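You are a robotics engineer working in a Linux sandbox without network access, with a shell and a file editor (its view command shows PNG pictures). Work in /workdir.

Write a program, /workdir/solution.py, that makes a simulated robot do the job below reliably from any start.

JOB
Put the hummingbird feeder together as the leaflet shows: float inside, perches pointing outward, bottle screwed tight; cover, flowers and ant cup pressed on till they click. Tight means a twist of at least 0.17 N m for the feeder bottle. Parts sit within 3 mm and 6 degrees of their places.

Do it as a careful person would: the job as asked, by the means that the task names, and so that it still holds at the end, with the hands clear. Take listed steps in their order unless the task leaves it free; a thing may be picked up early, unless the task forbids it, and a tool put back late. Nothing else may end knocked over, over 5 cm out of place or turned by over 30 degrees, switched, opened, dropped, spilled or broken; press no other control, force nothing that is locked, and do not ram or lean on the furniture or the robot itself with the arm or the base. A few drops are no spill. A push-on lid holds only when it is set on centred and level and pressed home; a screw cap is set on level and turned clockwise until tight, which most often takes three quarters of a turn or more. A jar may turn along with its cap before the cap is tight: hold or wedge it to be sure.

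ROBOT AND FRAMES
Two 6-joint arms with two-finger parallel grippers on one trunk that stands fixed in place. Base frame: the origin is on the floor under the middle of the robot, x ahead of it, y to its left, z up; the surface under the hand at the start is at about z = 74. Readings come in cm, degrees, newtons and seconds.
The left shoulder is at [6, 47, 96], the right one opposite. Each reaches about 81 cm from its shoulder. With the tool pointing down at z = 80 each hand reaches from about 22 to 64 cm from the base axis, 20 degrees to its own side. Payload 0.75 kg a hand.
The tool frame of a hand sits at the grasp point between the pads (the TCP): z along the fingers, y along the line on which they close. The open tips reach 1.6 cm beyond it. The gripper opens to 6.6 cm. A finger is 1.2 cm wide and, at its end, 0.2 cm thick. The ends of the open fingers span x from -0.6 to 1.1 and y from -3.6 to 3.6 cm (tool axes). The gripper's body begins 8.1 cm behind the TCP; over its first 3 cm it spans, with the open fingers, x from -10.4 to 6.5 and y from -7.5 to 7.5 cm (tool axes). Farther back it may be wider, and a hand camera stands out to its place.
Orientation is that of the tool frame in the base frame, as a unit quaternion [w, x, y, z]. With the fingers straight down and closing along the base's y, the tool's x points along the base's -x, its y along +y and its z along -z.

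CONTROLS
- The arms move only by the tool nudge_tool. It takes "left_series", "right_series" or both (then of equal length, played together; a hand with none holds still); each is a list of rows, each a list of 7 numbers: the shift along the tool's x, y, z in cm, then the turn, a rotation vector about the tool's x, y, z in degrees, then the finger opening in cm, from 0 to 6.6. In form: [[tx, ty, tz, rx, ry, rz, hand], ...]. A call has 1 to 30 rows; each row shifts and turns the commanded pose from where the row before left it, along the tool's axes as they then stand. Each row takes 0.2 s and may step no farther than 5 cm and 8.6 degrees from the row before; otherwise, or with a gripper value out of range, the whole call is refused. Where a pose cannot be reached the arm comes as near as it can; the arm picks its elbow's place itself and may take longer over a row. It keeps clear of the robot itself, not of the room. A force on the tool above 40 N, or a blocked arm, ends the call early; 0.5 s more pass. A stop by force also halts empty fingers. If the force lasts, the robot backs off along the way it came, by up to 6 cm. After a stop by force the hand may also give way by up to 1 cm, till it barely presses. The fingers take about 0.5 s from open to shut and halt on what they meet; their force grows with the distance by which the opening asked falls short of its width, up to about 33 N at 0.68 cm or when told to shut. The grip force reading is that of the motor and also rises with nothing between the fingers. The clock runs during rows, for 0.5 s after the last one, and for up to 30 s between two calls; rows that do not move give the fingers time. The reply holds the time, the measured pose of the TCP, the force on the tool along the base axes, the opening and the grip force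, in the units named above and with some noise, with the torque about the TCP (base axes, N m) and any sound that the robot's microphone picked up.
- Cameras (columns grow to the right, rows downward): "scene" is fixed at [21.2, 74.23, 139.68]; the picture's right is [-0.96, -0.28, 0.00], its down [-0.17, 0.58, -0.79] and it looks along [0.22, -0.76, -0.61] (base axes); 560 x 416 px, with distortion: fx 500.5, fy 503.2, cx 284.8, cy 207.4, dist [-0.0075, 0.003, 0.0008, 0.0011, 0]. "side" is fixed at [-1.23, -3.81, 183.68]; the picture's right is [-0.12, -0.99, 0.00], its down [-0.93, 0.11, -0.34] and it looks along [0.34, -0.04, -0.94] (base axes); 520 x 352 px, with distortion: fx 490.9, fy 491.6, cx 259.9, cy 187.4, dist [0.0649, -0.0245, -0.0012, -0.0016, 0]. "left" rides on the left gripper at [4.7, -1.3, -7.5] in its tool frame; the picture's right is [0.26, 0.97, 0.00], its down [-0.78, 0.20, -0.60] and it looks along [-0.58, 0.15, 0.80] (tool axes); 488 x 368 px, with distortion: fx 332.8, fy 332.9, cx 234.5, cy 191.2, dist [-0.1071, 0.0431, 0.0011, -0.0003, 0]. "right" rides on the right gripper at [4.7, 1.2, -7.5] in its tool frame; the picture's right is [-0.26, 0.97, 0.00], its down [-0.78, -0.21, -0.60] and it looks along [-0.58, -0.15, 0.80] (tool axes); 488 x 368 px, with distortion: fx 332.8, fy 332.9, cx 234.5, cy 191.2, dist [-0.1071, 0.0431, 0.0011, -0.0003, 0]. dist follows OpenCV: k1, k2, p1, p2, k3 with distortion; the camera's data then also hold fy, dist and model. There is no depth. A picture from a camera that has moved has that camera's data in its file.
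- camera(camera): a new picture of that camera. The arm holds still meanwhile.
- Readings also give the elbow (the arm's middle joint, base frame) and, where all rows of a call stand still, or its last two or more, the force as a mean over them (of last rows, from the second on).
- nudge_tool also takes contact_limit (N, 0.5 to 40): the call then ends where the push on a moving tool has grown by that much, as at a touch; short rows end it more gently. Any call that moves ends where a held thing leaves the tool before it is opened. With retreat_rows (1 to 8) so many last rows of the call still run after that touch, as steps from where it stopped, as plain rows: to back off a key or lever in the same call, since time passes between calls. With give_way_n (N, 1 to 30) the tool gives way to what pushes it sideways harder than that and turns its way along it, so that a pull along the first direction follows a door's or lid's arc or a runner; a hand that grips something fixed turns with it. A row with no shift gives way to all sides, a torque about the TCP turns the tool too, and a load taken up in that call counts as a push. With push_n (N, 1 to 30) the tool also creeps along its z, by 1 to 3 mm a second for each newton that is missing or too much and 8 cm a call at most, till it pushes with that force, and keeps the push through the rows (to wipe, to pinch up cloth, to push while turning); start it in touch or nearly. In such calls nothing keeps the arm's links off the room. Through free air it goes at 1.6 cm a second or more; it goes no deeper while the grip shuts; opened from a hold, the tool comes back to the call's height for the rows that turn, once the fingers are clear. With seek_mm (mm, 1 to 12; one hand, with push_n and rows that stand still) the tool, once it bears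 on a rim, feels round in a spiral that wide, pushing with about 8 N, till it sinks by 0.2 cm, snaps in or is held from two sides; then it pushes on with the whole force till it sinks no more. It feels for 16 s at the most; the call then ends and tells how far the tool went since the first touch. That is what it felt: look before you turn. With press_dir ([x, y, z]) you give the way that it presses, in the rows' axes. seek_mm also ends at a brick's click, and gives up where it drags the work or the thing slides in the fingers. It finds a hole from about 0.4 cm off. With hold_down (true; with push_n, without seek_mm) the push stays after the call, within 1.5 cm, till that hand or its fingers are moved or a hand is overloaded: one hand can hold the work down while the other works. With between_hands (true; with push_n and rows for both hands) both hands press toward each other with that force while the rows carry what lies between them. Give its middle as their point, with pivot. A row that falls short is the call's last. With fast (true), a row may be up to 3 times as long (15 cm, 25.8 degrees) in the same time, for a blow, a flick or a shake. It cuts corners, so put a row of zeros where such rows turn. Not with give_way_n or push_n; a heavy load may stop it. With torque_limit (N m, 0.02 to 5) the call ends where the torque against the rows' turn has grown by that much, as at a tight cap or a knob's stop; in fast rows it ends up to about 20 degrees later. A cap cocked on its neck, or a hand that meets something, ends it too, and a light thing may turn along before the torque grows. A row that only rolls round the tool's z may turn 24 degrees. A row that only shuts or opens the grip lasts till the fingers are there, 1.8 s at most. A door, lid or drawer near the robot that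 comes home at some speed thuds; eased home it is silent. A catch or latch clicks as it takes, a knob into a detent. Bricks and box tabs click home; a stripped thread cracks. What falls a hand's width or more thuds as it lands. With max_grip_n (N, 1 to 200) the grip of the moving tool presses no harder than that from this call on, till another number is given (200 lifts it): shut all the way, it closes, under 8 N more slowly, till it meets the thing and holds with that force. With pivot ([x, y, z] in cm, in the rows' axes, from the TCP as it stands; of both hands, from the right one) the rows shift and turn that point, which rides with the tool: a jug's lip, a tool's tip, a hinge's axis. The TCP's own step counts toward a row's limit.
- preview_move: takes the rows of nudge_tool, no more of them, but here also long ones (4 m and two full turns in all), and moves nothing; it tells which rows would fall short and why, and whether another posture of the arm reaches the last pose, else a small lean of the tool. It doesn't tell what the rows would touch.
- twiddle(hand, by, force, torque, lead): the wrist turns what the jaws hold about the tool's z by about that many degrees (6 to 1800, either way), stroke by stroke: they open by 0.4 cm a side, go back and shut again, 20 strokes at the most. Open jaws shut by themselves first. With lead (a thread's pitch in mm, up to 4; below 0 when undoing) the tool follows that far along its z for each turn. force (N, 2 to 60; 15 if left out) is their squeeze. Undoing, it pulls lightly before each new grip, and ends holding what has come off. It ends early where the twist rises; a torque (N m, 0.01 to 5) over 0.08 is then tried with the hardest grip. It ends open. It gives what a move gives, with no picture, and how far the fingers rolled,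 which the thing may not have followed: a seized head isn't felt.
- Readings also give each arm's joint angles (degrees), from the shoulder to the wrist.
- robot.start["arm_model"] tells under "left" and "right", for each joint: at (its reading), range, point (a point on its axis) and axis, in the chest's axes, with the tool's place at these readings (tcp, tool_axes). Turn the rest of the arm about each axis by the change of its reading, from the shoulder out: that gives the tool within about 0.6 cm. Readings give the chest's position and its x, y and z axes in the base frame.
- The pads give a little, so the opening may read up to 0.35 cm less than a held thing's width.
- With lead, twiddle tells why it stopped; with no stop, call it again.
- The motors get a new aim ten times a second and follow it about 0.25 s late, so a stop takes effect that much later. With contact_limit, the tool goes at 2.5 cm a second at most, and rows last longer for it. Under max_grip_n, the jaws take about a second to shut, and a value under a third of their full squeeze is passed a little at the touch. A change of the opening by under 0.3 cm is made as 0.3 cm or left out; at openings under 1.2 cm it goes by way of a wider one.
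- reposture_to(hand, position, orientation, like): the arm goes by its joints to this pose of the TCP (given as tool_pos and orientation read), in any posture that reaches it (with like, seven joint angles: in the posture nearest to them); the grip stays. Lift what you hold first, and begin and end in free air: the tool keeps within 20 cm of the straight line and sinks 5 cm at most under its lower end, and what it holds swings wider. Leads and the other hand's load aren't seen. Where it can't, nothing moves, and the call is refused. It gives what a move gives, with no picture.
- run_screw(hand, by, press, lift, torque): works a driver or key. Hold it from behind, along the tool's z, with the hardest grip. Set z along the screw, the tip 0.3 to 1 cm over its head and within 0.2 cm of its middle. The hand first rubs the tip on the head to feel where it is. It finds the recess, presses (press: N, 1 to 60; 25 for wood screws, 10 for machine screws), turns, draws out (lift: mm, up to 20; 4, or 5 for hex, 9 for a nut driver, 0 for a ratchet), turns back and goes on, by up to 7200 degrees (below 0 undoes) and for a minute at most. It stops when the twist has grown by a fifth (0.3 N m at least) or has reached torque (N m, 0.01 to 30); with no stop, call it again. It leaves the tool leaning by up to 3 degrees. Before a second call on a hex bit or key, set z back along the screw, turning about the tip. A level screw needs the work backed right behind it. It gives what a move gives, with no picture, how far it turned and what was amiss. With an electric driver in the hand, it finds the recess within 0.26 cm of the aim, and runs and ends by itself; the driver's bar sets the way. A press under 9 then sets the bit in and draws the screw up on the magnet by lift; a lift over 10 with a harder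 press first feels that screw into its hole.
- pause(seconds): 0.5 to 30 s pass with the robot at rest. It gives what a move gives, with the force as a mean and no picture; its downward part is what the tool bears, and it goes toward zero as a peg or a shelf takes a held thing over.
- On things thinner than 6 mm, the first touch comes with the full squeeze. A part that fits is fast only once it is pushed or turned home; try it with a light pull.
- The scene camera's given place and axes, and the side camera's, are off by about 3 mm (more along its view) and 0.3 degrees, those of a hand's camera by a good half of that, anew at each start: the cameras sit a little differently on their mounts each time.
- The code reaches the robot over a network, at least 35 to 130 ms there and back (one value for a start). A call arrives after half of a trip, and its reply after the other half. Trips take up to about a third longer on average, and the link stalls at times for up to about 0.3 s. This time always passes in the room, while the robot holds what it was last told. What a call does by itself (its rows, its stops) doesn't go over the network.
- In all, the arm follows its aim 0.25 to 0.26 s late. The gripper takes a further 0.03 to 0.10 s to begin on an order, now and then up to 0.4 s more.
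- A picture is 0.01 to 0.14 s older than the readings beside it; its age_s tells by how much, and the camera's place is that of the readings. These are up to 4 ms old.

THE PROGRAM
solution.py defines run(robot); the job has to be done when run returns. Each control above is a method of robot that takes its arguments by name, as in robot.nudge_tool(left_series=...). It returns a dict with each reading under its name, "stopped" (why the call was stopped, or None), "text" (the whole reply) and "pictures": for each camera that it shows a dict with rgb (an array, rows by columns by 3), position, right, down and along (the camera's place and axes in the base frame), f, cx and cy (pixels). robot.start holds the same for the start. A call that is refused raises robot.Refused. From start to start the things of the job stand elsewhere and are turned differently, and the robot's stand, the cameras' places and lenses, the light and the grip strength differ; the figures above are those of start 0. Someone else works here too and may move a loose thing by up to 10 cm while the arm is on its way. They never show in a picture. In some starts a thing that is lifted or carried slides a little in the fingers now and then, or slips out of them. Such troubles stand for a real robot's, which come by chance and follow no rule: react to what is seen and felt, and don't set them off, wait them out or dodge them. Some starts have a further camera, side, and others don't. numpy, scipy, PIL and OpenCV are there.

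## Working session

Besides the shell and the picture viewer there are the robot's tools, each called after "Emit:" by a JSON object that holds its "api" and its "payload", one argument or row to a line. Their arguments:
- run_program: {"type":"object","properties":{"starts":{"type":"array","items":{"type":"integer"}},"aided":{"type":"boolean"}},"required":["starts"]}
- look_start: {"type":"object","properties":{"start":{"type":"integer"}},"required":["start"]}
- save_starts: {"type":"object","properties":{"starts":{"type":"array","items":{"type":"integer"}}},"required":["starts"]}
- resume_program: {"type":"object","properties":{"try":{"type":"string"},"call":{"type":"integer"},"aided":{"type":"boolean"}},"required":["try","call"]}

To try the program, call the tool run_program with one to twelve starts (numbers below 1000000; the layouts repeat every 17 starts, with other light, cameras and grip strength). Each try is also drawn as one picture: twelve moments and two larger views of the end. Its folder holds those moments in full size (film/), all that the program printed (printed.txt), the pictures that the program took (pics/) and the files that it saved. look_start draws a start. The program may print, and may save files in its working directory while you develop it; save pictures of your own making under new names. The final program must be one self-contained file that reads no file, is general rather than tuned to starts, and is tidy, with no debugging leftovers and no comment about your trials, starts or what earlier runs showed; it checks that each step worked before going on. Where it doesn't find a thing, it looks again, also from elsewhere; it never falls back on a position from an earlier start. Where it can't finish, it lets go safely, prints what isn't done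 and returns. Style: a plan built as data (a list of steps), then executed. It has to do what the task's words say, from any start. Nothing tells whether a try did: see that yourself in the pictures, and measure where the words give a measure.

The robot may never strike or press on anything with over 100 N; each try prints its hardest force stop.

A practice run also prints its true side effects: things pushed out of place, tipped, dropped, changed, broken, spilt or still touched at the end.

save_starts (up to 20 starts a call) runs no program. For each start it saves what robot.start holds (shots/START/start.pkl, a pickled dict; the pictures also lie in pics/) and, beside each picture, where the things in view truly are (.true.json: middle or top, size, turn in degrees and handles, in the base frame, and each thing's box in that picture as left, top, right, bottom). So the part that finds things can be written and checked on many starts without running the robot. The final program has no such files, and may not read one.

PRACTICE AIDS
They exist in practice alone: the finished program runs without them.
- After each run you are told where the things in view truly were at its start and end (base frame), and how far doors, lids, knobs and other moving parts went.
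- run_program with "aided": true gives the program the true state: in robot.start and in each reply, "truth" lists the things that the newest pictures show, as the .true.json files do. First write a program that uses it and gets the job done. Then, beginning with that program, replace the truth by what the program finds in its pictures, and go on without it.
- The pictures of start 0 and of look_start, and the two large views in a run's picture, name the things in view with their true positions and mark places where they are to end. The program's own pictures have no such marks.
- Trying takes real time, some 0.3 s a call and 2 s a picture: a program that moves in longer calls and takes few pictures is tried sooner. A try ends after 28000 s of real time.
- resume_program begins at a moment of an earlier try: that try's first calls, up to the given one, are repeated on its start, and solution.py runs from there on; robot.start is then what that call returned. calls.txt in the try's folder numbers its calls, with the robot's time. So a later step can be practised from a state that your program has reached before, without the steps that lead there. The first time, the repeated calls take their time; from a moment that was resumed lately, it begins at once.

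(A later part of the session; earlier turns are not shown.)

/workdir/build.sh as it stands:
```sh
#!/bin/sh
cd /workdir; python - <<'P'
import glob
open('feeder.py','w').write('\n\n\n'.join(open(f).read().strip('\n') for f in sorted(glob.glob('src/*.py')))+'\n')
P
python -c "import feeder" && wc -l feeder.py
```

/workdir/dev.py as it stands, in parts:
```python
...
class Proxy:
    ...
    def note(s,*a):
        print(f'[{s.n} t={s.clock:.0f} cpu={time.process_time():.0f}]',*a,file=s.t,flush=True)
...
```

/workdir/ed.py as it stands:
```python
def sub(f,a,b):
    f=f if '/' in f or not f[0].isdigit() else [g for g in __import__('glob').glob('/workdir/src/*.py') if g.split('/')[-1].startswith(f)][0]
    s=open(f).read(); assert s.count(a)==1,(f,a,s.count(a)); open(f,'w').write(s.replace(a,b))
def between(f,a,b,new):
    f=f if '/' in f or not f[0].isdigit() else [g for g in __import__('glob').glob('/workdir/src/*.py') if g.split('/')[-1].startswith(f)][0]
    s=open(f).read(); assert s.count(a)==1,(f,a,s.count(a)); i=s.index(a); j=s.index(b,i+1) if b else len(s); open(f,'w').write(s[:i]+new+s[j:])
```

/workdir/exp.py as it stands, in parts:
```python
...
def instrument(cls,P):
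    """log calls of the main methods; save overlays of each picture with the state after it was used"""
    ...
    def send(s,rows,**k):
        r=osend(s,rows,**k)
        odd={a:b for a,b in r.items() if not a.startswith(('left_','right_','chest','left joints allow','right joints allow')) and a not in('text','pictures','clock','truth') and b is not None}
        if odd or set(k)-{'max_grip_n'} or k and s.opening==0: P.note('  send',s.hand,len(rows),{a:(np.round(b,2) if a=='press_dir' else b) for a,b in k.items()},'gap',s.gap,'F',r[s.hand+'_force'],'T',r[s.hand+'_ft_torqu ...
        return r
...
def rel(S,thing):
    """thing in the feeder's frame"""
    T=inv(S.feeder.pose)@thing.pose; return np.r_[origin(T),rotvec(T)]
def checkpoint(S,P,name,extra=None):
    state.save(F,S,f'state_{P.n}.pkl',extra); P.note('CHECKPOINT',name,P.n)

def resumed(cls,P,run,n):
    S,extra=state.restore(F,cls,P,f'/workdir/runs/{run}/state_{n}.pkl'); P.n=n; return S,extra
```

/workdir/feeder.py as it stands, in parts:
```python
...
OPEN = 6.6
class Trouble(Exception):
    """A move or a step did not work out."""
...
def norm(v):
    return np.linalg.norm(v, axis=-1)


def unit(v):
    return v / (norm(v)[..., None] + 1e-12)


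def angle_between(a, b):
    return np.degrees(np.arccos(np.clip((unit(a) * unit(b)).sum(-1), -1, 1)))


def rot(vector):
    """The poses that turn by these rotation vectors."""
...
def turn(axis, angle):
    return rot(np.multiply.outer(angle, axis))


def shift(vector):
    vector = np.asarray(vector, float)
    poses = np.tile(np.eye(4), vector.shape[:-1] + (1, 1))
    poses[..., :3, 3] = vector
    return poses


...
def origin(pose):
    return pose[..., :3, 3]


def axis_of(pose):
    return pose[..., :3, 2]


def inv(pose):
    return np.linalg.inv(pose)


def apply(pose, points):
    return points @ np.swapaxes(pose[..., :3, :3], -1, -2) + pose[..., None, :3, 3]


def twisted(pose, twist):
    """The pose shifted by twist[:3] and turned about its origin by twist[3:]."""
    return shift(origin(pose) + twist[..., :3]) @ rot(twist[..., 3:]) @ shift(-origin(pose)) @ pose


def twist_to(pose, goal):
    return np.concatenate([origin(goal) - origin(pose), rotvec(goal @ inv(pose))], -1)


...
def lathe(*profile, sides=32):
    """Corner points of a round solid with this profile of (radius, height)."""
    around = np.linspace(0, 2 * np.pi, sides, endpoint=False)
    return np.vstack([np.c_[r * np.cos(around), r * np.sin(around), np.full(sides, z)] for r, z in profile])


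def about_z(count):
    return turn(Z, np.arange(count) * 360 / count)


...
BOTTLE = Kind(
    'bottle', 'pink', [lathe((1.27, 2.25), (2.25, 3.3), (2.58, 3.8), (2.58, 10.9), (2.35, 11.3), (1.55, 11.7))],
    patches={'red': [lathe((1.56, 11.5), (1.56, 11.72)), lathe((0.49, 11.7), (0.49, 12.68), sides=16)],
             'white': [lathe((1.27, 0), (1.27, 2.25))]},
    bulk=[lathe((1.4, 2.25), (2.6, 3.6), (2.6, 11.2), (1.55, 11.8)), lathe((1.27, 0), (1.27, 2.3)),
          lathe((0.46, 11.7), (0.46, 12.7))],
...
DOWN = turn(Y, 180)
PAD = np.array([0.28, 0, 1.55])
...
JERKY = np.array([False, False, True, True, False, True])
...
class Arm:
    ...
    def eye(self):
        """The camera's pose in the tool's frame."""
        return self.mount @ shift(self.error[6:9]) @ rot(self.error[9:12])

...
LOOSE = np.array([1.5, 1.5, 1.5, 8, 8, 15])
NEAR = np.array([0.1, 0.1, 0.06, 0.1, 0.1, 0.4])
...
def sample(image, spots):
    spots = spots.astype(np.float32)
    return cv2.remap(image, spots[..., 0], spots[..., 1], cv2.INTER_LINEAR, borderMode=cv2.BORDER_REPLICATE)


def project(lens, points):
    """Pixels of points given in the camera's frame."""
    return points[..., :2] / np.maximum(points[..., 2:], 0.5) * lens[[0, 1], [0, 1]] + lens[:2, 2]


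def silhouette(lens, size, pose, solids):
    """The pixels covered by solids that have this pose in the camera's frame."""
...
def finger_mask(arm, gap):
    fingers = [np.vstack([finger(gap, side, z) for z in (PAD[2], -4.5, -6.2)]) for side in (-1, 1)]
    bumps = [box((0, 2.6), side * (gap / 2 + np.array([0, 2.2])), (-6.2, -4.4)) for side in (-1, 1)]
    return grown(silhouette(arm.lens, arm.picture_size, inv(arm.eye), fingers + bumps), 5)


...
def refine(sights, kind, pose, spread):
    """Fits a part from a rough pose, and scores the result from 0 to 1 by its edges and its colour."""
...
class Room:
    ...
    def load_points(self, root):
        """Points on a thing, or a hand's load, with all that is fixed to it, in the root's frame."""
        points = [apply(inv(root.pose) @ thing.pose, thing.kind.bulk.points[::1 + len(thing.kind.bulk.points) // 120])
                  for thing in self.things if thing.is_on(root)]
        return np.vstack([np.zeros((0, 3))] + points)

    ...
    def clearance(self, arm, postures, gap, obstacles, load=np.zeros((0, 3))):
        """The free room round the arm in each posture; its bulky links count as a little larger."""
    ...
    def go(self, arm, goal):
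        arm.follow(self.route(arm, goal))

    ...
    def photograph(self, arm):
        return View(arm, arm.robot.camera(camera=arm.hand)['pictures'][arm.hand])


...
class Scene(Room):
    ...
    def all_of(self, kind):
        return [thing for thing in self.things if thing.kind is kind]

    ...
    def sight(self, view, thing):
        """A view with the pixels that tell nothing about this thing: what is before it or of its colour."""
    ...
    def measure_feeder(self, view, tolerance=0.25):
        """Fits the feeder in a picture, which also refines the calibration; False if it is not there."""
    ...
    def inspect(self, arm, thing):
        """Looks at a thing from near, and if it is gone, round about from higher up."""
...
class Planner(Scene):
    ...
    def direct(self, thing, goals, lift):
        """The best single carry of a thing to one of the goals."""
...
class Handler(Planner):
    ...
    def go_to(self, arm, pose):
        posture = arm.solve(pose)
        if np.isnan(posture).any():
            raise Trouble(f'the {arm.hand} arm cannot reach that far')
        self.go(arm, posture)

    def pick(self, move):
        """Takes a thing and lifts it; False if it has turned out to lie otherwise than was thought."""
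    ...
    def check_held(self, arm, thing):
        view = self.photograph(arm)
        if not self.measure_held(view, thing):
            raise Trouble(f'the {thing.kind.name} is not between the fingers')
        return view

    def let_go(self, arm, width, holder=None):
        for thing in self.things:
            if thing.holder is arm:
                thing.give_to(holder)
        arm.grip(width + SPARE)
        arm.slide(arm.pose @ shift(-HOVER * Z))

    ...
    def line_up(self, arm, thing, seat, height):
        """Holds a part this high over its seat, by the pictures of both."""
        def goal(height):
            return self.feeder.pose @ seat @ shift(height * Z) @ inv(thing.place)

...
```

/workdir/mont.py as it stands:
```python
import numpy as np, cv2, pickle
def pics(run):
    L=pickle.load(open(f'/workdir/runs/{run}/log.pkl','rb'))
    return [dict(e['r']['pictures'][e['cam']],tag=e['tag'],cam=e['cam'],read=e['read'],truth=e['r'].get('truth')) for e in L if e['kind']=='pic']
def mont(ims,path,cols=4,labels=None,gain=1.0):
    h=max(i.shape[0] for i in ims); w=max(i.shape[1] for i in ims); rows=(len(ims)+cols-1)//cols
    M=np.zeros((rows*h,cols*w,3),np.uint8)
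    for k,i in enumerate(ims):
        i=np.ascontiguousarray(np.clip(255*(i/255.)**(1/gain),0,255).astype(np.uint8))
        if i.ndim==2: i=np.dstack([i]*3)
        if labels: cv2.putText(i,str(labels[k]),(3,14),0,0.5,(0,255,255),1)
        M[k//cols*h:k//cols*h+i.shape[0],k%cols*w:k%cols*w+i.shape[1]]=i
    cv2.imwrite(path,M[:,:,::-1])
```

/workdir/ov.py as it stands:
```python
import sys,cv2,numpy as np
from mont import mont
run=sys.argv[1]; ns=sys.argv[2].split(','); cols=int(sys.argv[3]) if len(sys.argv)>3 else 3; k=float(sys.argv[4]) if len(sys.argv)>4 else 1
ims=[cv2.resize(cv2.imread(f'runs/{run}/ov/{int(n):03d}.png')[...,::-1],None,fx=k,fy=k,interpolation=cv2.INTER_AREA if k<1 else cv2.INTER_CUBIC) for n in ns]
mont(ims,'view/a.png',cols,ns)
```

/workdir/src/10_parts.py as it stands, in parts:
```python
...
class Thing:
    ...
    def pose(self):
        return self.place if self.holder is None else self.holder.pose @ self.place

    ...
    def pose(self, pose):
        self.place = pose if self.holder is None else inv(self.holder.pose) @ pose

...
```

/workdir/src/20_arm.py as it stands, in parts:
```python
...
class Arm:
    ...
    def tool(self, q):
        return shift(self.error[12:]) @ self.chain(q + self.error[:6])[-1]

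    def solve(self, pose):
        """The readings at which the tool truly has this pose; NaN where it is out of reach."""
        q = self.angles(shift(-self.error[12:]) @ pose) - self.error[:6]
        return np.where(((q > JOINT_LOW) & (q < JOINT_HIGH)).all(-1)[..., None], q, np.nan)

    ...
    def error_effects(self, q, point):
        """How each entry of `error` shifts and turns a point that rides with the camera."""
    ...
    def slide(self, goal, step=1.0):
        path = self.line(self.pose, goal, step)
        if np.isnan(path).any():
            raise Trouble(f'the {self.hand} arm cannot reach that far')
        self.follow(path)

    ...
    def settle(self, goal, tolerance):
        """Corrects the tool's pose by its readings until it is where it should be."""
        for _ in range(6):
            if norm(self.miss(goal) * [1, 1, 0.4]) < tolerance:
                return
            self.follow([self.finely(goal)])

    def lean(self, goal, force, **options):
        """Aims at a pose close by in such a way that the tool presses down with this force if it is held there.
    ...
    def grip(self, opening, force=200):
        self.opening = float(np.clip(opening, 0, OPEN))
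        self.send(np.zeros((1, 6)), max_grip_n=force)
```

Emit:
{"api": "resume_program", "payload": {
  "try": "009_start6",
  "call": 134
}}

```text
start 6: the program ran to its end; ended at 389 s after 147 calls; force stops 0; side effects: none; picture: runs/011_start6/film.png
truly, at the start (base frame, cm): feeder base middle [35.4, -2.6, 75.3], turned -44.0 degrees; feeder float middle [28.2, 24.0, 74.9], turned -13.0 degrees; feeder perch middle [57.5, -25.1, 74.5], turned 6.0 degrees; feeder perch middle [33.6, -45.9, 74.5], turned -98.0 degrees; feeder perch middle [26.7, -18.7, 74.5], turned 174.0 degrees; feeder perch middle [25.7, -40.5, 74.5], turned -120.0 degrees; feeder cover middle [34.7, 36.8, 75.5], turned -164.0 degrees; feeder flower middle [46.2, 37.9, 75.2], turned 45.0 degrees; feeder flower middle [37.6, 14.0, 75.2], turned -71.0 degrees; feeder flower middle [51.7, 11.7, 75.2], turned -112.0 degrees; feeder flower middle [51.8, 3.9, 75.2], turned 110.0 degrees; feeder bottle middle [62.3, -37.2, 76.6], turned -41.0 degrees; ant cup middle [63.9, -27.1, 75.9], turned -175.0 degrees; perch block middle [33.5, -28.0, 74.9], turned -90.0 degrees; bottle block middle [47.5, -21.0, 74.9], turned -90.0 degrees; flower block middle [48.5, 24.0, 74.8], turned -90.0 degrees
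truly, at the end (base frame, cm): feeder base middle [35.4, -2.5, 75.3], turned -44.0 degrees; feeder float middle [35.3, -2.4, 75.3], turned 79.0 degrees; feeder perch middle [41.8, -8.7, 75.8], turned -44.0 degrees; feeder perch middle [33.6, -45.9, 74.5], turned -98.0 degrees; feeder perch middle [28.9, 3.7, 75.8], turned 136.0 degrees; feeder perch middle [25.7, -40.5, 74.5], turned -120.0 degrees; feeder cover middle [35.4, -2.5, 77.5], turned -43.0 degrees; feeder flower middle [46.2, 37.9, 75.2], turned 45.0 degrees; feeder flower middle [32.3, 0.5, 77.5], turned 29.0 degrees; feeder flower middle [51.7, 11.7, 75.2], turned -112.0 degrees; feeder flower middle [38.5, -5.4, 77.5], turned 118.0 degrees; feeder bottle middle [62.3, -37.2, 76.6], turned -41.0 degrees; ant cup middle [63.9, -27.1, 75.9], turned -175.0 degrees; bottle block middle [47.5, -21.0, 74.9], turned -90.0 degrees; perch block middle [33.5, -28.0, 74.9], turned -90.0 degrees; feeder leaflet middle [65.2, 1.9, 87.3], turned -90.0 degrees
```

```bash
cd /workdir && cat runs/011_start6/log.txt | cut -c1-200
```

```text
[136 t=216 cpu=1] measure_feeder feeder True [-0.06 -0.02  0.02 -0.1  -0.16  0.25] share 0.91 pts 412
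[136 t=216 cpu=1] cover [0.   0.01 2.03] [0.   0.   0.27] 0.8359375
[136 t=216 cpu=1] measure_feeder feeder True [-0.    0.   -0.    0.03  0.02 -0.03] share 0.91 pts 413
[136 t=216 cpu=1] cover [-0.    0.01  2.02] [0.   0.   0.31] 0.83203125
[138 t=219 cpu=1] measure_feeder feeder True [ 0.05 -0.02  0.03  0.05  0.07 -0.13] share 0.89 pts 441
[138 t=219 cpu=1] cover [0.01 0.01 2.03] [ 0.   -0.    0.29] 0.7924528301886793
[138 t=219 cpu=1] measure_feeder feeder True [-0.   -0.01 -0.01  0.01  0.01  0.02] share 0.91 pts 451
[138 t=219 cpu=1] cover [0.01 0.01 2.03] [ 0.   -0.    0.27] 0.7886792452830189
[138 t=219 cpu=4] MOVE flower 0.12573444315215926 left 0.006962181105852802 0.12863979084179408
[140 t=228 cpu=4] locate flower True [-0.12  0.04 -0.17  0.63 -0.52  1.57] share 0.96 pts 89
[143 t=232 cpu=4]   send left 1 {'max_grip_n': 200} gap 2.3 F [-0.4, -1.0, 1.7] T [0.04, 0.0, -0.01] {}
[145 t=233 cpu=4] measure_held flower True [-0.03  0.09 -0.01 -0.49 -0.09 -0.51] share 0.94 pts 83
[147 t=237 cpu=4] measure_held flower True [-0.04 -0.02  0.2  -0.53 -0.27  0.5 ] share 0.92 pts 81
[147 t=237 cpu=4] measure_feeder feeder True [-0.07  0.03 -0.04  0.05  0.13  0.1 ] share 0.83 pts 310
[149 t=239 cpu=5] measure_feeder feeder True [-0.    0.    0.01 -0.04 -0.12 -0.1 ] share 0.71 pts 284
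[149 t=239 cpu=5] measure_held flower True [-0.01  0.02  0.04 -0.12  0.27 -0.38] share 0.97 pts 86
[155 t=244 cpu=5] entry [-0.04 -0.03  1.05]
[155 t=244 cpu=5] CHECKPOINT entry 155
[156 t=245 cpu=5] 0 [ 0.07 -0.25  1.08 -0.53  0.04  0.2 ] [-1.9, 3.1, 0.0]
[157 t=246 cpu=5] 3 [ 0.02 -0.05  0.73 -0.3   0.17  0.48] [0.6, 0.9, 1.7]
[158 t=247 cpu=5] 3 [-0.08  0.1   0.35 -0.08  0.3   0.5 ] [-0.6, -0.8, 0.8]
[159 t=248 cpu=5] 3 [-0.04 -0.    0.14 -0.29  0.16  0.51] [-2.4, 4.0, 4.6]
[160 t=249 cpu=5] 3 [ 0.01 -0.07  0.11 -0.61  0.07  0.37] [-2.5, 3.7, 7.5]
[161 t=250 cpu=5] 6 [ 0.02 -0.08  0.11 -0.61  0.07  0.37] [-1.7, 3.1, 10.5]
[162 t=251 cpu=5] 9 [ 0.02 -0.08  0.11 -0.61  0.07  0.37] [-1.4, 2.4, 11.9]
[163 t=252 cpu=5] 12 [ 0.02 -0.08  0.1  -0.61  0.07  0.37] [-2.7, 5.5, 16.2]
[164 t=253 cpu=5]   send left 2 {} gap 2.32 F [-4.2, 6.6, 18.5] T [0.02, -0.04, 0.01] {'heard': 'snap'}
[164 t=253 cpu=5] 15 [ 0.03 -0.05  0.01 -0.24  0.26  0.51] [-4.2, 6.6, 18.5]
[169 t=256 cpu=5] measure_feeder feeder True [ 0.02 -0.07 -0.04 -0.1   0.02  0.29] share 0.81 pts 317
[169 t=256 cpu=5] seen [-0.14  0.02 -0.    1.8   3.93  0.58]
[169 t=256 cpu=5] CHECKPOINT done 169
[169 t=256 cpu=6] MOVE flower 1.7988629786895014 left 22.50576734187197 22.423866488924936
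[171 t=260 cpu=6] locate flower True [-0.06 -0.02 -0.12  0.07 -0.36  3.14] share 0.92 pts 88
[176 t=265 cpu=6]   send left 1 {'max_grip_n': 200} gap 2.32 F [3.9, -3.8, 1.5] T [0.04, 0.05, -0.03] {}
[178 t=266 cpu=6] measure_held flower True [ 0.02 -0.09 -0.02 -0.9  -0.58 -0.05] share 0.86 pts 78
[180 t=269 cpu=6] measure_held flower True [-0.04  0.03  0.03 -0.49  0.3   0.67] share 0.79 pts 71
[180 t=269 cpu=6] measure_feeder feeder True [-0.01  0.03  0.02  0.07 -0.03 -0.1 ] share 0.91 pts 99
[182 t=270 cpu=7] measure_feeder feeder True [ 0.08 -0.07 -0.02  0.15  0.07  0.1 ] share 0.79 pts 102
[182 t=270 cpu=7] measure_held flower True [ 0.    0.    0.05  0.89  0.99 -0.36] share 0.71 pts 66
[188 t=275 cpu=7] entry [-0.16 -0.2   1.31]
[188 t=275 cpu=7] CHECKPOINT entry 188
[189 t=276 cpu=7] 0 [-0.    0.14  1.24  0.33  0.11 -0.  ] [-1.6, 1.7, 1.3]
[190 t=277 cpu=7] 0 [ 0.03 -0.01  1.24 -0.01 -0.13 -0.06] [0.7, -0.9, 1.1]
[191 t=278 cpu=7] 3 [-0.05  0.1   1.05  0.34  0.12  0.  ] [0.0, 0.6, 1.3]
[192 t=279 cpu=7] 3 [-0.08  0.12  0.87  0.38  0.22  0.  ] [-0.1, 0.4, 0.1]
[193 t=280 cpu=7] 3 [-0.09  0.06  0.81  0.19  0.05  0.01] [0.5, 1.0, 1.5]
[194 t=281 cpu=7] 6 [-0.08  0.02  0.48 -0.04 -0.01 -0.15] [0.3, -0.7, 1.6]
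[195 t=282 cpu=7] 6 [-0.09  0.09  0.09  0.25  0.12 -0.11] [-1.2, 1.9, 2.7]
[196 t=283 cpu=7] 6 [-0.05  0.02  0.07  0.11  0.05 -0.12] [-2.8, 5.5, 7.0]
[197 t=284 cpu=7] 9 [-0.01 -0.03  0.07  0.02 -0.15 -0.11] [-2.9, 4.3, 9.2]
[198 t=285 cpu=7] 12 [ 0.02 -0.04  0.07 -0.11 -0.25 -0.26] [-3.3, 4.1, 13.2]
[199 t=286 cpu=7] 15 [ 0.04 -0.06  0.07 -0.15 -0.35 -0.25] [-2.9, 3.3, 15.8]
[200 t=287 cpu=7]   send left 2 {} gap 2.32 F [-3.9, 6.2, 17.3] T [0.01, 0.11, -0.02] {'heard': 'snap'}
[200 t=287 cpu=7] 18 [ 0.02 -0.06 -0.01  0.1  -0.32 -0.23] [-3.9, 6.2, 17.3]
[205 t=291 cpu=7] measure_feeder feeder True [-0.07  0.04 -0.05 -0.13  0.07  0.49] share 0.95 pts 135
[205 t=291 cpu=7] seen [-0.09 -0.11 -0.03 -0.63  2.57 -1.86]
[205 t=291 cpu=7] CHECKPOINT done 205
[205 t=291 cpu=7] MOVE perch 2.3803356966034523 right 7.984020565901858 30.209334547533505
[208 t=302 cpu=8] locate perch True [ 0.03 -0.04  0.02  0.25 -1.36 -0.21] share 0.45 pts 44
[211 t=305 cpu=8]   send right 1 {'max_grip_n': 200} gap 1.3 F [0.9, 0.7, 1.2] T [-0.05, 0.0, -0.01] {}
[213 t=307 cpu=8] measure_held perch True [ 0.11 -0.    0.03  0.3   3.73  0.12] share 0.93 pts 155
[215 t=310 cpu=8] measure_held perch True [-0.02  0.04 -0.02 -0.45 -0.02  0.04] share 0.89 pts 147
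[215 t=310 cpu=8] measure_feeder feeder False [ 0.  0.  0. -0.  0.  0.] share 1.00 pts 4
[217 t=315 cpu=8] measure_feeder feeder True [-0.01 -0.    0.06  0.05 -0.16 -0.72] share 0.86 pts 183
[220 t=321 cpu=9] measure_feeder feeder False [ 0.  0.  0. -0. -0.  0.] share 1.00 pts 4
[220 t=321 cpu=9] measure_held perch True [ 0.06 -0.01 -0.02  1.51  0.77 -0.44] share 0.94 pts 153
[225 t=325 cpu=9] entry [ 0.03 -0.    1.65]
[225 t=325 cpu=9] CHECKPOINT entry 225
[226 t=326 cpu=9] 0 [-0.02 -0.03  1.51 -0.29  0.35  0.07] [-1.5, -1.8, 1.1]
[227 t=327 cpu=9] 0 [-0.03 -0.02  1.35 -0.27  0.47 -0.07] [-0.9, -2.4, -0.1]
[228 t=328 cpu=9] 0 [-0.05 -0.04  1.16 -0.35  0.51  0.05] [-1.1, -2.2, 1.2]
[229 t=329 cpu=9] 0 [ 0.    0.04  1.02 -0.2   0.31 -0.02] [0.4, -0.4, 0.6]
[230 t=330 cpu=9] 0 [ 0.01  0.    0.84 -0.21  0.3  -0.03] [-1.1, -0.4, 0.7]
[231 t=331 cpu=9] 0 [-0.01  0.01  0.71 -0.21  0.3  -0.04] [-1.6, -1.1, 1.1]
[232 t=332 cpu=9] 0 [-0.01 -0.01  0.55 -0.21  0.29 -0.04] [-0.9, -1.4, 2.6]
[233 t=333 cpu=9] 0 [-0.02  0.01  0.51 -0.24  0.3  -0.15] [-0.9, -1.7, 1.4]
[234 t=334 cpu=9] 3 [-0.01  0.07  0.31 -0.22  0.29 -0.05] [-0.8, -0.9, 2.9]
[235 t=335 cpu=9] 3 [-0.    0.07  0.27  0.03  0.28 -0.1 ] [-1.1, -0.4, 5.7]
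[236 t=336 cpu=9] 6 [ 0.01  0.06  0.17 -0.02  0.43 -0.07] [-0.3, -0.5, 8.1]
[237 t=337 cpu=9] 6 [ 0.01  0.06  0.14 -0.02  0.43 -0.07] [-1.2, -1.4, 8.3]
[238 t=338 cpu=9] 9 [ 0.05  0.11  0.11 -0.01  0.58 -0.31] [-2.0, -5.1, 15.1]
[239 t=339 cpu=9] 12 [ 0.05  0.12  0.11 -0.1   0.77 -0.53] [-4.3, -5.7, 18.4]
[240 t=340 cpu=9] 15 [ 0.07  0.12  0.1   0.2   0.89 -0.62] [-1.6, -3.8, 22.0]
[241 t=341 cpu=9] 18 [ 0.07  0.12  0.1   0.2   0.89 -0.62] [-2.4, -4.4, 24.4]
[242 t=342 cpu=9] 21 [ 0.07  0.13  0.1   0.18  0.9  -0.72] [-3.6, -7.1, 25.4]
[247 t=346 cpu=9] measure_feeder feeder True [ 0.12  0.15  0.1  -0.08 -0.02  0.59] share 0.83 pts 107
[247 t=346 cpu=9] seen [-0.17  0.05 -0.56  1.19  0.7  -0.83]
[247 t=346 cpu=9] CHECKPOINT done 247
[247 t=346 cpu=9] MOVE perch 4.074621075732594 right 7.986806585511112 29.93871941105109
[250 t=354 cpu=9] locate perch True [ 0.28 -0.07 -0.01 -0.12  0.93 -1.3 ] share 0.36 pts 47
[255 t=360 cpu=9]   send right 1 {'max_grip_n': 200} gap 1.28 F [6.9, 3.6, 0.6] T [-0.06, 0.03, 0.03] {}
[257 t=361 cpu=10] measure_held perch True [ 0.11 -0.02  0.08  1.84  1.78 -1.02] share 0.89 pts 147
[259 t=365 cpu=10] measure_held perch True [ 0.05 -0.08  0.05  0.66  0.05  0.16] share 0.90 pts 151
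[259 t=365 cpu=10] measure_feeder feeder False [ 0.  0.  0.  0.  0. -0.] share 0.00 pts 0
[261 t=369 cpu=10] measure_feeder feeder True [-0.11 -0.06 -0.09  0.15  0.32 -0.65] share 0.93 pts 264
[264 t=373 cpu=10] measure_feeder feeder False [ 0.  0.  0.  0.  0. -0.] share 0.50 pts 1
[264 t=373 cpu=10] measure_held perch True [ 0.08  0.03  0.    0.13 -0.15  0.04] share 0.94 pts 155
[266 t=375 cpu=10] entry [-0.    0.05  1.71]
[266 t=375 cpu=10] CHECKPOINT entry 266
[267 t=376 cpu=10] 0 [-0.03  0.1   1.6  -0.33 -0.29  0.13] [-1.2, -2.8, 3.1]
[268 t=377 cpu=10] 0 [-0.03  0.17  1.38 -0.2  -0.21  0.29] [0.6, 1.5, 2.6]
[269 t=378 cpu=10] 0 [-0.01  0.16  1.37 -0.2  -0.21  0.29] [-0.3, -1.1, 2.0]
[270 t=379 cpu=10] 3 [-0.    0.14  1.34 -0.4  -0.23  0.47] [-0.4, -2.0, 6.4]
[271 t=380 cpu=10] 6 [-0.    0.14  1.33 -0.4  -0.23  0.47] [-1.3, 0.2, 8.9]
[272 t=381 cpu=10] 9 [-0.    0.14  1.33 -0.61 -0.25  0.66] [-1.8, -3.0, 12.9]
[273 t=382 cpu=10] 12 [-0.    0.13  1.32 -0.77 -0.26  0.79] [-2.2, -1.9, 17.3]
[274 t=383 cpu=10] 15 [ 0.01  0.14  1.31 -0.65 -0.2   0.91] [-3.1, -1.6, 21.2]
[275 t=384 cpu=10] 18 [ 0.01  0.15  1.31 -0.87 -0.09  0.96] [-5.7, -5.8, 21.2]
[276 t=385 cpu=10] 21 [ 0.01  0.14  1.3  -0.84 -0.2   1.14] [-3.1, -1.0, 26.0]
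[281 t=389 cpu=11] measure_feeder feeder True [ 0.05 -0.04 -0.03  0.02 -0.41 -0.44] share 0.64 pts 76
[281 t=389 cpu=11] seen [  0.11  -0.12   0.03 -12.41  -6.15  -0.64]
[281 t=389 cpu=11] CHECKPOINT done 281
```

```bash
cd /workdir && python ov.py 011_start6 140,149,169,182,208,220,247,264,281 3
```

```text
(no output)
```

View /workdir/view/a.png

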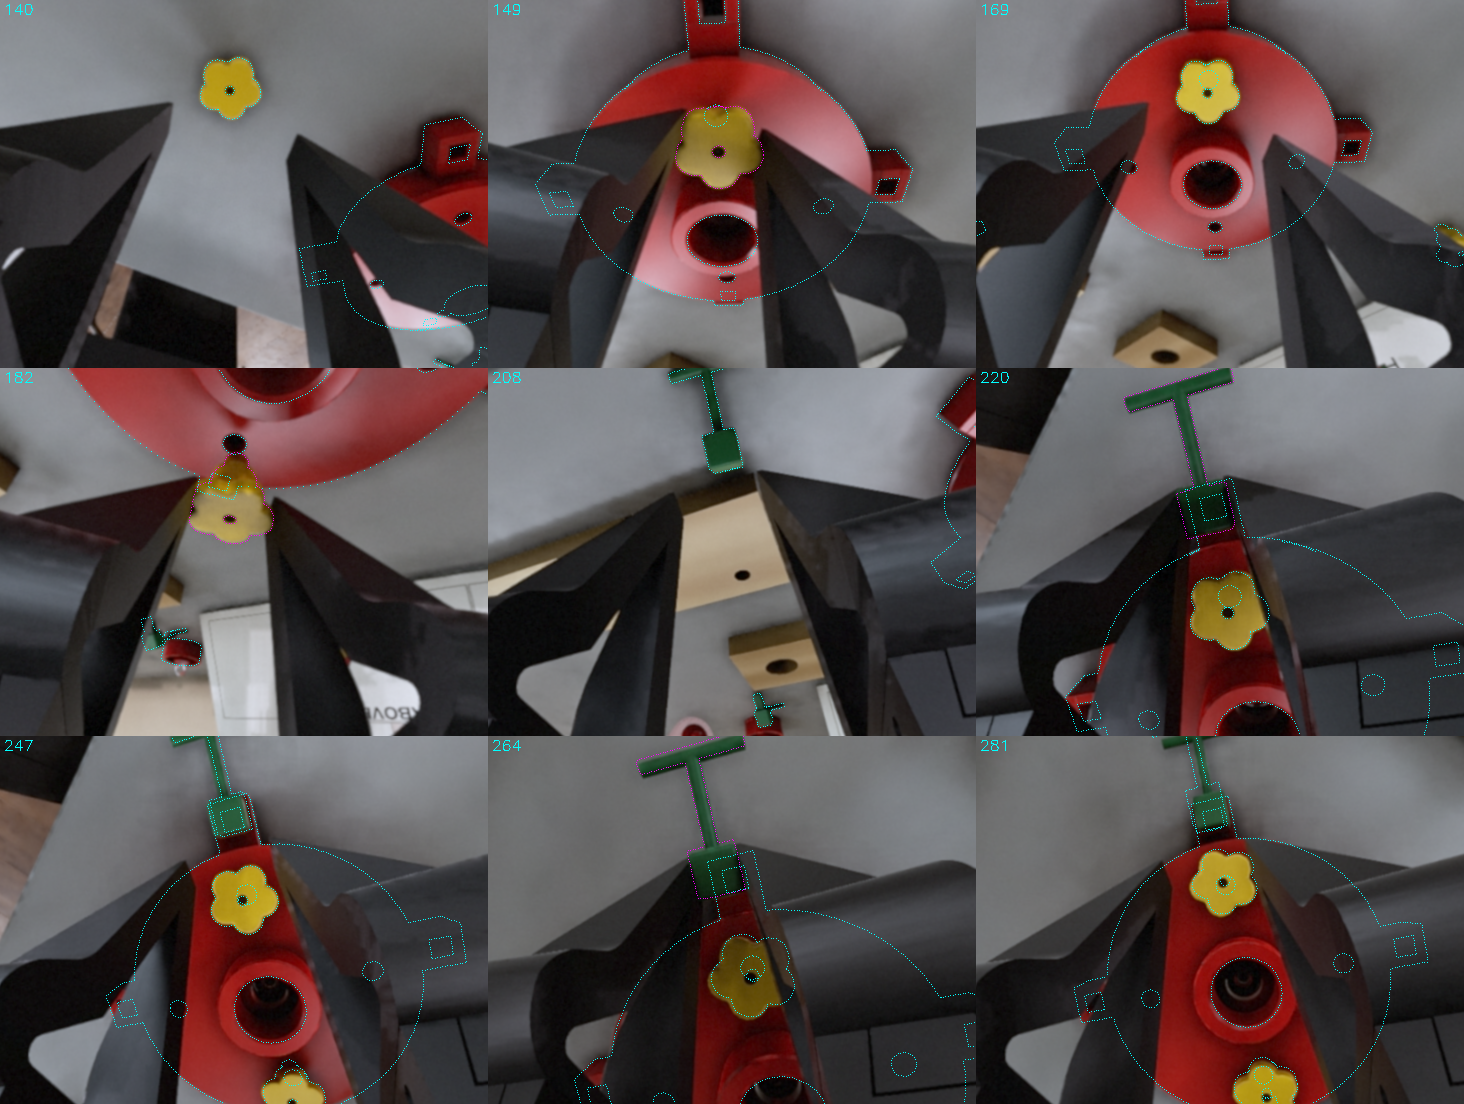

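```bash
cd /workdir
python - <<'P'
from ed import *
between('20',"        q = np.where(JERKY &","    def miss(",'''        posture = np.where(JERKY & (np.abs(q - self.q) < 0.5), self.q, q)
        for joints, axes in (([0, 1, 4], [0, 1, 2]), ([0, 4], [0, 1])):
            tip = apply(self.tool(posture), self.tip)[0]
            slopes, miss = self.error_effects(posture, tip)[np.ix_(axes, joints)], (apply(goal, self.tip)[0] - tip)[axes]
            posture[joints] += slopes.T @ np.linalg.solve(slopes @ slopes.T + 0.004 * np.eye(len(axes)), miss)
            if not -0.5 < posture[1] - self.q[1] < 0.05:
                break
            posture[1] = self.q[1]
        return posture

''')
between('50',"    def viewpoint(","    def photograph(",'''    def best_view(self, arm, tools, points, cost):
        """The free posture, for one of these poses, that is cheapest and shows most of the points."""
        postures, hidden = arm.solve(tools), finger_mask(arm, arm.gap)
        for thing in self.load(arm):
            hidden |= silhouette(arm.lens, arm.picture_size, inv(arm.pose @ arm.eye) @ thing.pose, thing.kind.bulk.solids)
        hidden[:8] = hidden[-8:] = hidden[:, :8] = hidden[:, -8:] = 1
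        cost = cost(postures) + 12 * sample(hidden, project(arm.lens, apply(inv(tools @ arm.eye), points))).mean(1)
        obstacles, load = self.obstacles(arm), self.load_points(arm)
        for chunk in np.array_split(np.argsort(cost)[:min(np.isfinite(cost).sum(), 600)], 30):
            free = chunk[self.clearance(arm, postures[chunk], arm.gap, obstacles, load) > 1.5]
            if len(free):
                return postures[free[0]]
        raise Trouble(f'the {arm.hand} arm has nowhere to look from')

    def viewpoint(self, arm, points, distances, unlike=(), slant=45):
        """A posture from which the camera sees the points, other than the given postures."""
        count = 4000
        tools = rot(self.random.normal(0, 18, (count, 3)) * [1, 1, 0]) @ turn(Z, self.random.uniform(0, 360, count)) @ DOWN
        spots = np.c_[self.random.uniform(0.15, 0.85, (count, 2)) * arm.picture_size, np.ones(count)]
        rays = unit(np.einsum('nij,nj->ni', (tools @ arm.eye)[:, :3, :3], spots @ inv(arm.lens).T))
        places = points.mean(0) - rays * self.random.uniform(*distances, (count, 1))

        def cost(postures):
            novelty = norm((postures[:, None] - np.reshape(unlike, (-1, 6))) * [1, 1.5, 1.5, 1, 1, 0.5]).min(1, initial=90)
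            return np.maximum(angle_between(rays, -Z) - slant, 0) / 5 + norm(postures - arm.q) / 120 - novelty / 25

        return self.best_view(arm, shift(places - origin(tools @ arm.eye)) @ tools, points, cost)

    def side_step(self, arm, pose, points):
        """A posture close to this pose of the tool, and hardly turned from it, from which the camera sees the points."""
        steps = self.random.normal(0, 1, (3000, 6)) * [4, 4, 4, 4, 4, 4] * self.random.uniform(0.2, 2, (3000, 1))
        return self.best_view(arm, twisted(pose, steps), points, lambda postures: norm(postures - arm.solve(pose)) / 7)

''')
between('80',"        self.go_to(arm, goal(height + 2.5))\n        if not","        arm.slide(goal(height + 0.5))",'''        marks = np.vstack([apply(seat, lathe((1.2, height + thing.kind.bulk.low[2]), sides=12)), lathe((6.2, 2.6), (8.4, 1), sides=12)])
        for _ in range(3):
            self.go(arm, self.side_step(arm, goal(height + 2), apply(self.feeder.pose, marks)))
            before = self.feeder.pose
            if not self.measure_feeder(self.check_held(arm, thing)):
                self.inspect(arm, self.feeder)
            elif norm(origin(before) - origin(self.feeder.pose)) < 1:
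                break
        self.go_to(arm, goal(height + 1.7))
''')
P
./build.sh
cat > solution.py <<'E'
import sys; sys.path.insert(0,'/workdir')
from exp import *
def run(robot):
    P=Proxy(robot); instrument(Handler,P); out=[]
    try:
        S,_=resumed(Handler,P,'011_start6',281)
        def fetch(th,seats,spins,lift):
            for _ in range(4):
                goals=(S.feeder.pose@seats[:,None]@about_z(spins)).reshape(-1,4,4)
                m=S.direct(th,goals,lift); seat=inv(S.feeder.pose)@m.goal
                P.note('MOVE',th.kind.name,m.cost,m.arm.hand,angle_between(axis_of(th.pose@m.grasp),-Z),angle_between(axis_of(m.goal@m.grasp),-Z))
                if S.pick(m): return m,seat
        th=S.all_of(BOTTLE)[0]; m,st=fetch(th,shift(3*Z)[None],24,4); arm=m.arm
        S.line_up(arm,th,st,2.0); P.note('entry',rel(S,th)[:3]-origin(st)); checkpoint(S,P,'entry',(m,st))
        home=S.feeder.pose@st@inv(th.place); f=0
        for i in range(22):
            h=-arm.miss(home)[2]
            r=arm.lean(shift((h-.2)*Z)@home,f); P.note(f,-arm.miss(home),twist_to(home,arm.pose)[3:],r[arm.hand+'_force'])
            if h+arm.miss(home)[2]<.06: f+=2
            if r.get('heard') or f>6: break
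        arm.lean(arm.pose,0); S.photograph(arm)
        S.let_go(arm,m.grip.width,S.feeder); v=S.photograph(arm); S.measure_feeder(v)
        th.pose=refine([S.sight(v,th)],th.kind,th.pose,LOOSE).pose; P.note('seen',twist_to(S.feeder.pose@st,th.pose)); checkpoint(S,P,'set')
        for i in range(2):
            S.go(arm,S.viewpoint(arm,apply(th.pose,BOTTLE.bulk.points),(22,28),arm.q[None],slant=70)); v=S.photograph(arm); S.measure_feeder(v)
            mm=refine([S.sight(v,th)],th.kind,th.pose,LOOSE); th.pose=mm.pose; P.note('seen',mm.score,mm.share,twist_to(S.feeder.pose@st,th.pose))
        checkpoint(S,P,'seen')
    except Exception: P.note(traceback.format_exc())
E
```

```text
1469 feeder.py
```

Emit:
{"api": "resume_program", "payload": {
  "try": "011_start6",
  "call": 281
}}

```text
start 6: the program ran to its end; ended at 434 s after 34 calls; force stops 0; side effects: none; picture: runs/012_start6/film.png
truly, at the start (base frame, cm): feeder base middle [35.4, -2.6, 75.3], turned -44.0 degrees; feeder float middle [28.2, 24.0, 74.9], turned -13.0 degrees; feeder perch middle [57.5, -25.1, 74.5], turned 6.0 degrees; feeder perch middle [33.6, -45.9, 74.5], turned -98.0 degrees; feeder perch middle [26.7, -18.7, 74.5], turned 174.0 degrees; feeder perch middle [25.7, -40.5, 74.5], turned -120.0 degrees; feeder cover middle [34.7, 36.8, 75.5], turned -164.0 degrees; feeder flower middle [46.2, 37.9, 75.2], turned 45.0 degrees; feeder flower middle [37.6, 14.0, 75.2], turned -71.0 degrees; feeder flower middle [51.7, 11.7, 75.2], turned -112.0 degrees; feeder flower middle [51.8, 3.9, 75.2], turned 110.0 degrees; feeder bottle middle [62.3, -37.2, 76.6], turned -41.0 degrees; ant cup middle [63.9, -27.1, 75.9], turned -175.0 degrees; perch block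 middle [33.5, -28.0, 74.9], turned -90.0 degrees; bottle block middle [47.5, -21.0, 74.9], turned -90.0 degrees; flower block middle [48.5, 24.0, 74.8], turned -90.0 degrees
truly, at the end (base frame, cm): feeder base middle [35.6, -2.4, 75.3], turned -43.0 degrees; feeder float middle [35.6, -2.3, 75.3], turned 80.0 degrees; feeder perch middle [42.1, -8.4, 75.8], turned -43.0 degrees; feeder perch middle [33.6, -45.9, 74.5], turned -98.0 degrees; feeder perch middle [29.0, 3.6, 75.8], turned 137.0 degrees; feeder perch middle [25.7, -40.5, 74.5], turned -120.0 degrees; feeder cover middle [35.6, -2.4, 77.5], turned -42.0 degrees; feeder flower middle [46.2, 37.9, 75.2], turned 45.0 degrees; feeder flower middle [32.5, 0.5, 77.5], turned 30.0 degrees; feeder flower middle [51.7, 11.7, 75.2], turned -112.0 degrees; feeder flower middle [38.7, -5.2, 77.5], turned 119.0 degrees; feeder bottle middle [35.6, -2.4, 84.3], turned 152.0 degrees; ant cup middle [63.9, -27.1, 75.9], turned -175.0 degrees; perch block middle [33.5, -28.0, 74.9], turned -90.0 degrees; bottle block middle [47.5, -21.0, 74.9], turned -90.0 degrees; feeder leaflet middle [65.2, 1.9, 87.3], turned -90.0 degrees
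```

```bash
cd /workdir && cat runs/012_start6/log.txt | cut -c1-200; ls runs/012_start6/ov
```

```text
[281 t=389 cpu=3] MOVE bottle 5.159396961317476 right 44.99383372439626 44.95021851397703
[283 t=398 cpu=3] locate bottle True [ 0.15 -0.08 -0.21  0.24  0.58 -0.24] share 0.74 pts 260
[286 t=402 cpu=3]   send right 1 {'max_grip_n': 200} gap 5.05 F [-1.9, -0.9, 1.6] T [0.05, 0.0, 0.04] {}
[288 t=404 cpu=3] measure_held bottle True [ 0.1  -0.04  0.11 -0.24 -0.26 -0.49] share 0.66 pts 260
[291 t=412 cpu=4] measure_held bottle True [ 0.17  0.11  0.17  0.71 -0.87 -0.62] share 0.72 pts 173
[291 t=412 cpu=4] measure_feeder feeder True [-0.05  0.05  0.05 -0.05  0.26  0.08] share 0.92 pts 243
[294 t=414 cpu=4] measure_feeder feeder True [-0.02 -0.01 -0.02 -0.04  0.02  0.45] share 0.96 pts 112
[294 t=414 cpu=4] measure_held bottle True [-0.26  0.02  0.03  0.32  0.93  0.35] share 0.74 pts 125
[300 t=419 cpu=4] entry [-0.18  0.15  1.88]
[300 t=419 cpu=4] CHECKPOINT entry 300
[301 t=420 cpu=4] 0 [-0.11  0.03  1.31] [-0.56 -0.05  0.39] [-0.8, -0.9, -0.1]
[302 t=421 cpu=4] 0 [0.05 0.09 0.98] [-0.2  -0.2   0.02] [-1.1, -1.9, 4.9]
[303 t=422 cpu=4] 0 [0.28 0.14 0.93] [-0.07 -0.62 -0.01] [-1.5, -1.9, 7.0]
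[304 t=423 cpu=4] 2 [0.37 0.11 0.92] [-0.24 -1.06  0.34] [-3.5, -4.2, 13.8]
[305 t=424 cpu=4] 4 [0.37 0.09 0.92] [-0.34 -1.03  0.3 ] [-0.8, 0.5, 13.3]
[306 t=425 cpu=4] 6 [0.37 0.09 0.92] [-0.34 -1.03  0.3 ] [-3.5, -2.9, 17.2]
[311 t=429 cpu=5] measure_feeder feeder True [ 0.2   0.12  0.02 -0.07  0.07  0.62] share 0.91 pts 185
[311 t=429 cpu=5] seen [-0.32 -0.03  0.87 -0.32  1.75 -2.26]
[311 t=429 cpu=5] CHECKPOINT set 311
[313 t=432 cpu=5] measure_feeder feeder True [-0.03 -0.05 -0.03  0.01 -0.15  0.02] share 0.79 pts 115
[313 t=432 cpu=5] seen 0.9049063734255032 0.8979591836734694 [-0.07 -0.21  0.92 -0.81  0.33 -2.71]
[315 t=434 cpu=5] measure_feeder feeder True [-0.02  0.02  0.04 -0.06  0.01 -0.09] share 0.94 pts 103
[315 t=434 cpu=5] seen 0.8798821252638986 0.9795918367346939 [-0.02  0.42 -0.15  0.66  2.61 -3.66]
[315 t=434 cpu=6] CHECKPOINT seen 315
283.png
288.png
291.png
294.png
308.png
311.png
313.png
315.png
```

```bash
cd /workdir && python ov.py 012_start6 283,288,291,294,308,311,313,315 3
```

```text
(no output)
```

View /workdir/view/a.png

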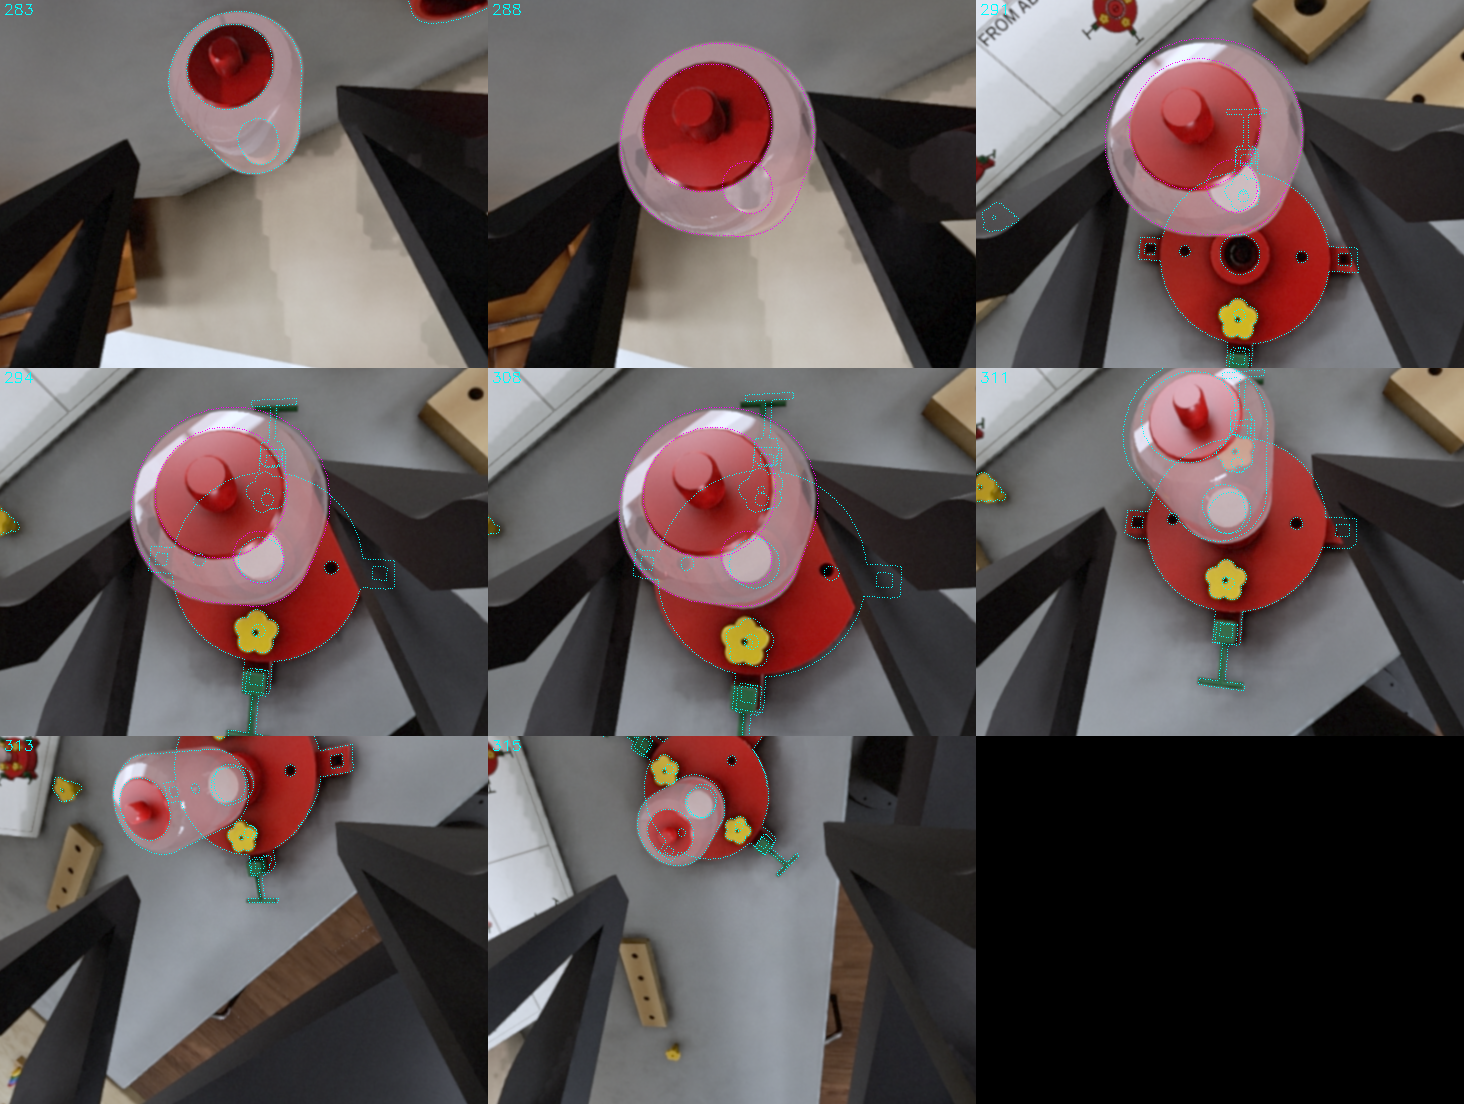

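```bash
cd /workdir && cat > solution.py <<'E'
import sys; sys.path.insert(0,'/workdir')
from exp import *
def run(robot):
    P=Proxy(robot); instrument(Handler,P); out=[]
    try:
        S,_=resumed(Handler,P,'012_start6',315); th=S.all_of(BOTTLE)[0]; arm=S.arms[1]; h=arm.hand
        th.pose=S.feeder.pose@shift(3.95*Z)
        for stroke in range(2):
            tools=th.pose@shift(10.2*Z)@about_z(72)@DOWN; q=arm.solve(tools); T=tools[np.nanargmin(np.abs(q[:,5]+155))]; G=inv(S.feeder.pose)@T
            arm.opening=OPEN; S.go_to(arm,shift(5*Z)@T); v=S.photograph(arm); S.measure_feeder(v); T=S.feeder.pose@G
            arm.slide(shift(1.5*Z)@T); arm.tip=PAD; arm.slide(T); arm.settle(T,.08); arm.grip(0); S.photograph(arm)
            if not stroke: checkpoint(S,P,'gripped')
            z0=arm.pose[2,3]
            for f in(4,8,12): r=arm.lean(arm.pose,f); P.note(f,r[h+'_force'],r[h+'_ft_torque'],arm.pose[2,3]-z0)
            done=False
            for i in range(15):
                r=arm.send(np.tile([0,0,0,0,0,10],(2,1)),torque_limit=.3); P.note(i,'q7 %.1f'%arm.q[5],r[h+'_force'],r[h+'_ft_torque'],origin(arm.pose)-origin(T))
                if r['stopped']: P.note(r['text']); done=True; break
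            S.photograph(arm); arm.lean(arm.pose,0); arm.grip(OPEN); arm.slide(shift(5*Z)@arm.pose); S.measure_feeder(S.photograph(arm))
            if done: break
        checkpoint(S,P,'screwed')
    except Exception: P.note(traceback.format_exc())
E
```

```text
(no output)
```

Emit:
{"api": "resume_program", "payload": {
  "try": "012_start6",
  "call": 315
}}

```text
start 6: the program ran to its end; ended at 505 s after 65 calls; force stops 0; side effects: none; picture: runs/013_start6/film.png
truly, at the start (base frame, cm): feeder base middle [35.4, -2.6, 75.3], turned -44.0 degrees; feeder float middle [28.2, 24.0, 74.9], turned -13.0 degrees; feeder perch middle [57.5, -25.1, 74.5], turned 6.0 degrees; feeder perch middle [33.6, -45.9, 74.5], turned -98.0 degrees; feeder perch middle [26.7, -18.7, 74.5], turned 174.0 degrees; feeder perch middle [25.7, -40.5, 74.5], turned -120.0 degrees; feeder cover middle [34.7, 36.8, 75.5], turned -164.0 degrees; feeder flower middle [46.2, 37.9, 75.2], turned 45.0 degrees; feeder flower middle [37.6, 14.0, 75.2], turned -71.0 degrees; feeder flower middle [51.7, 11.7, 75.2], turned -112.0 degrees; feeder flower middle [51.8, 3.9, 75.2], turned 110.0 degrees; feeder bottle middle [62.3, -37.2, 76.6], turned -41.0 degrees; ant cup middle [63.9, -27.1, 75.9], turned -175.0 degrees; perch block middle [33.5, -28.0, 74.9], turned -90.0 degrees; bottle block middle [47.5, -21.0, 74.9], turned -90.0 degrees; flower block middle [48.5, 24.0, 74.8], turned -90.0 degrees
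truly, at the end (base frame, cm): feeder base middle [35.6, -2.3, 75.3], turned -42.0 degrees; feeder perch middle [42.2, -8.3, 75.8], turned -42.0 degrees; feeder perch middle [33.6, -45.9, 74.5], turned -98.0 degrees; feeder perch middle [29.0, 3.8, 75.8], turned 138.0 degrees; feeder perch middle [25.7, -40.5, 74.5], turned -120.0 degrees; feeder cover middle [35.6, -2.3, 77.5], turned -42.0 degrees; feeder flower middle [46.2, 37.9, 75.2], turned 45.0 degrees; feeder flower middle [32.5, 0.7, 77.5], turned 30.0 degrees; feeder flower middle [51.7, 11.7, 75.2], turned -112.0 degrees; feeder flower middle [38.8, -5.1, 77.5], turned 119.0 degrees; feeder bottle middle [35.6, -2.3, 83.8], turned -88.0 degrees; ant cup middle [63.9, -27.1, 75.9], turned -175.0 degrees; bottle block middle [47.5, -21.0, 74.9], turned -90.0 degrees; perch block middle [33.5, -28.0, 74.9], turned -90.0 degrees; feeder leaflet middle [65.2, 1.9, 87.3], turned -90.0 degrees; flower block middle [48.5, 24.0, 74.8], turned -90.0 degrees
```

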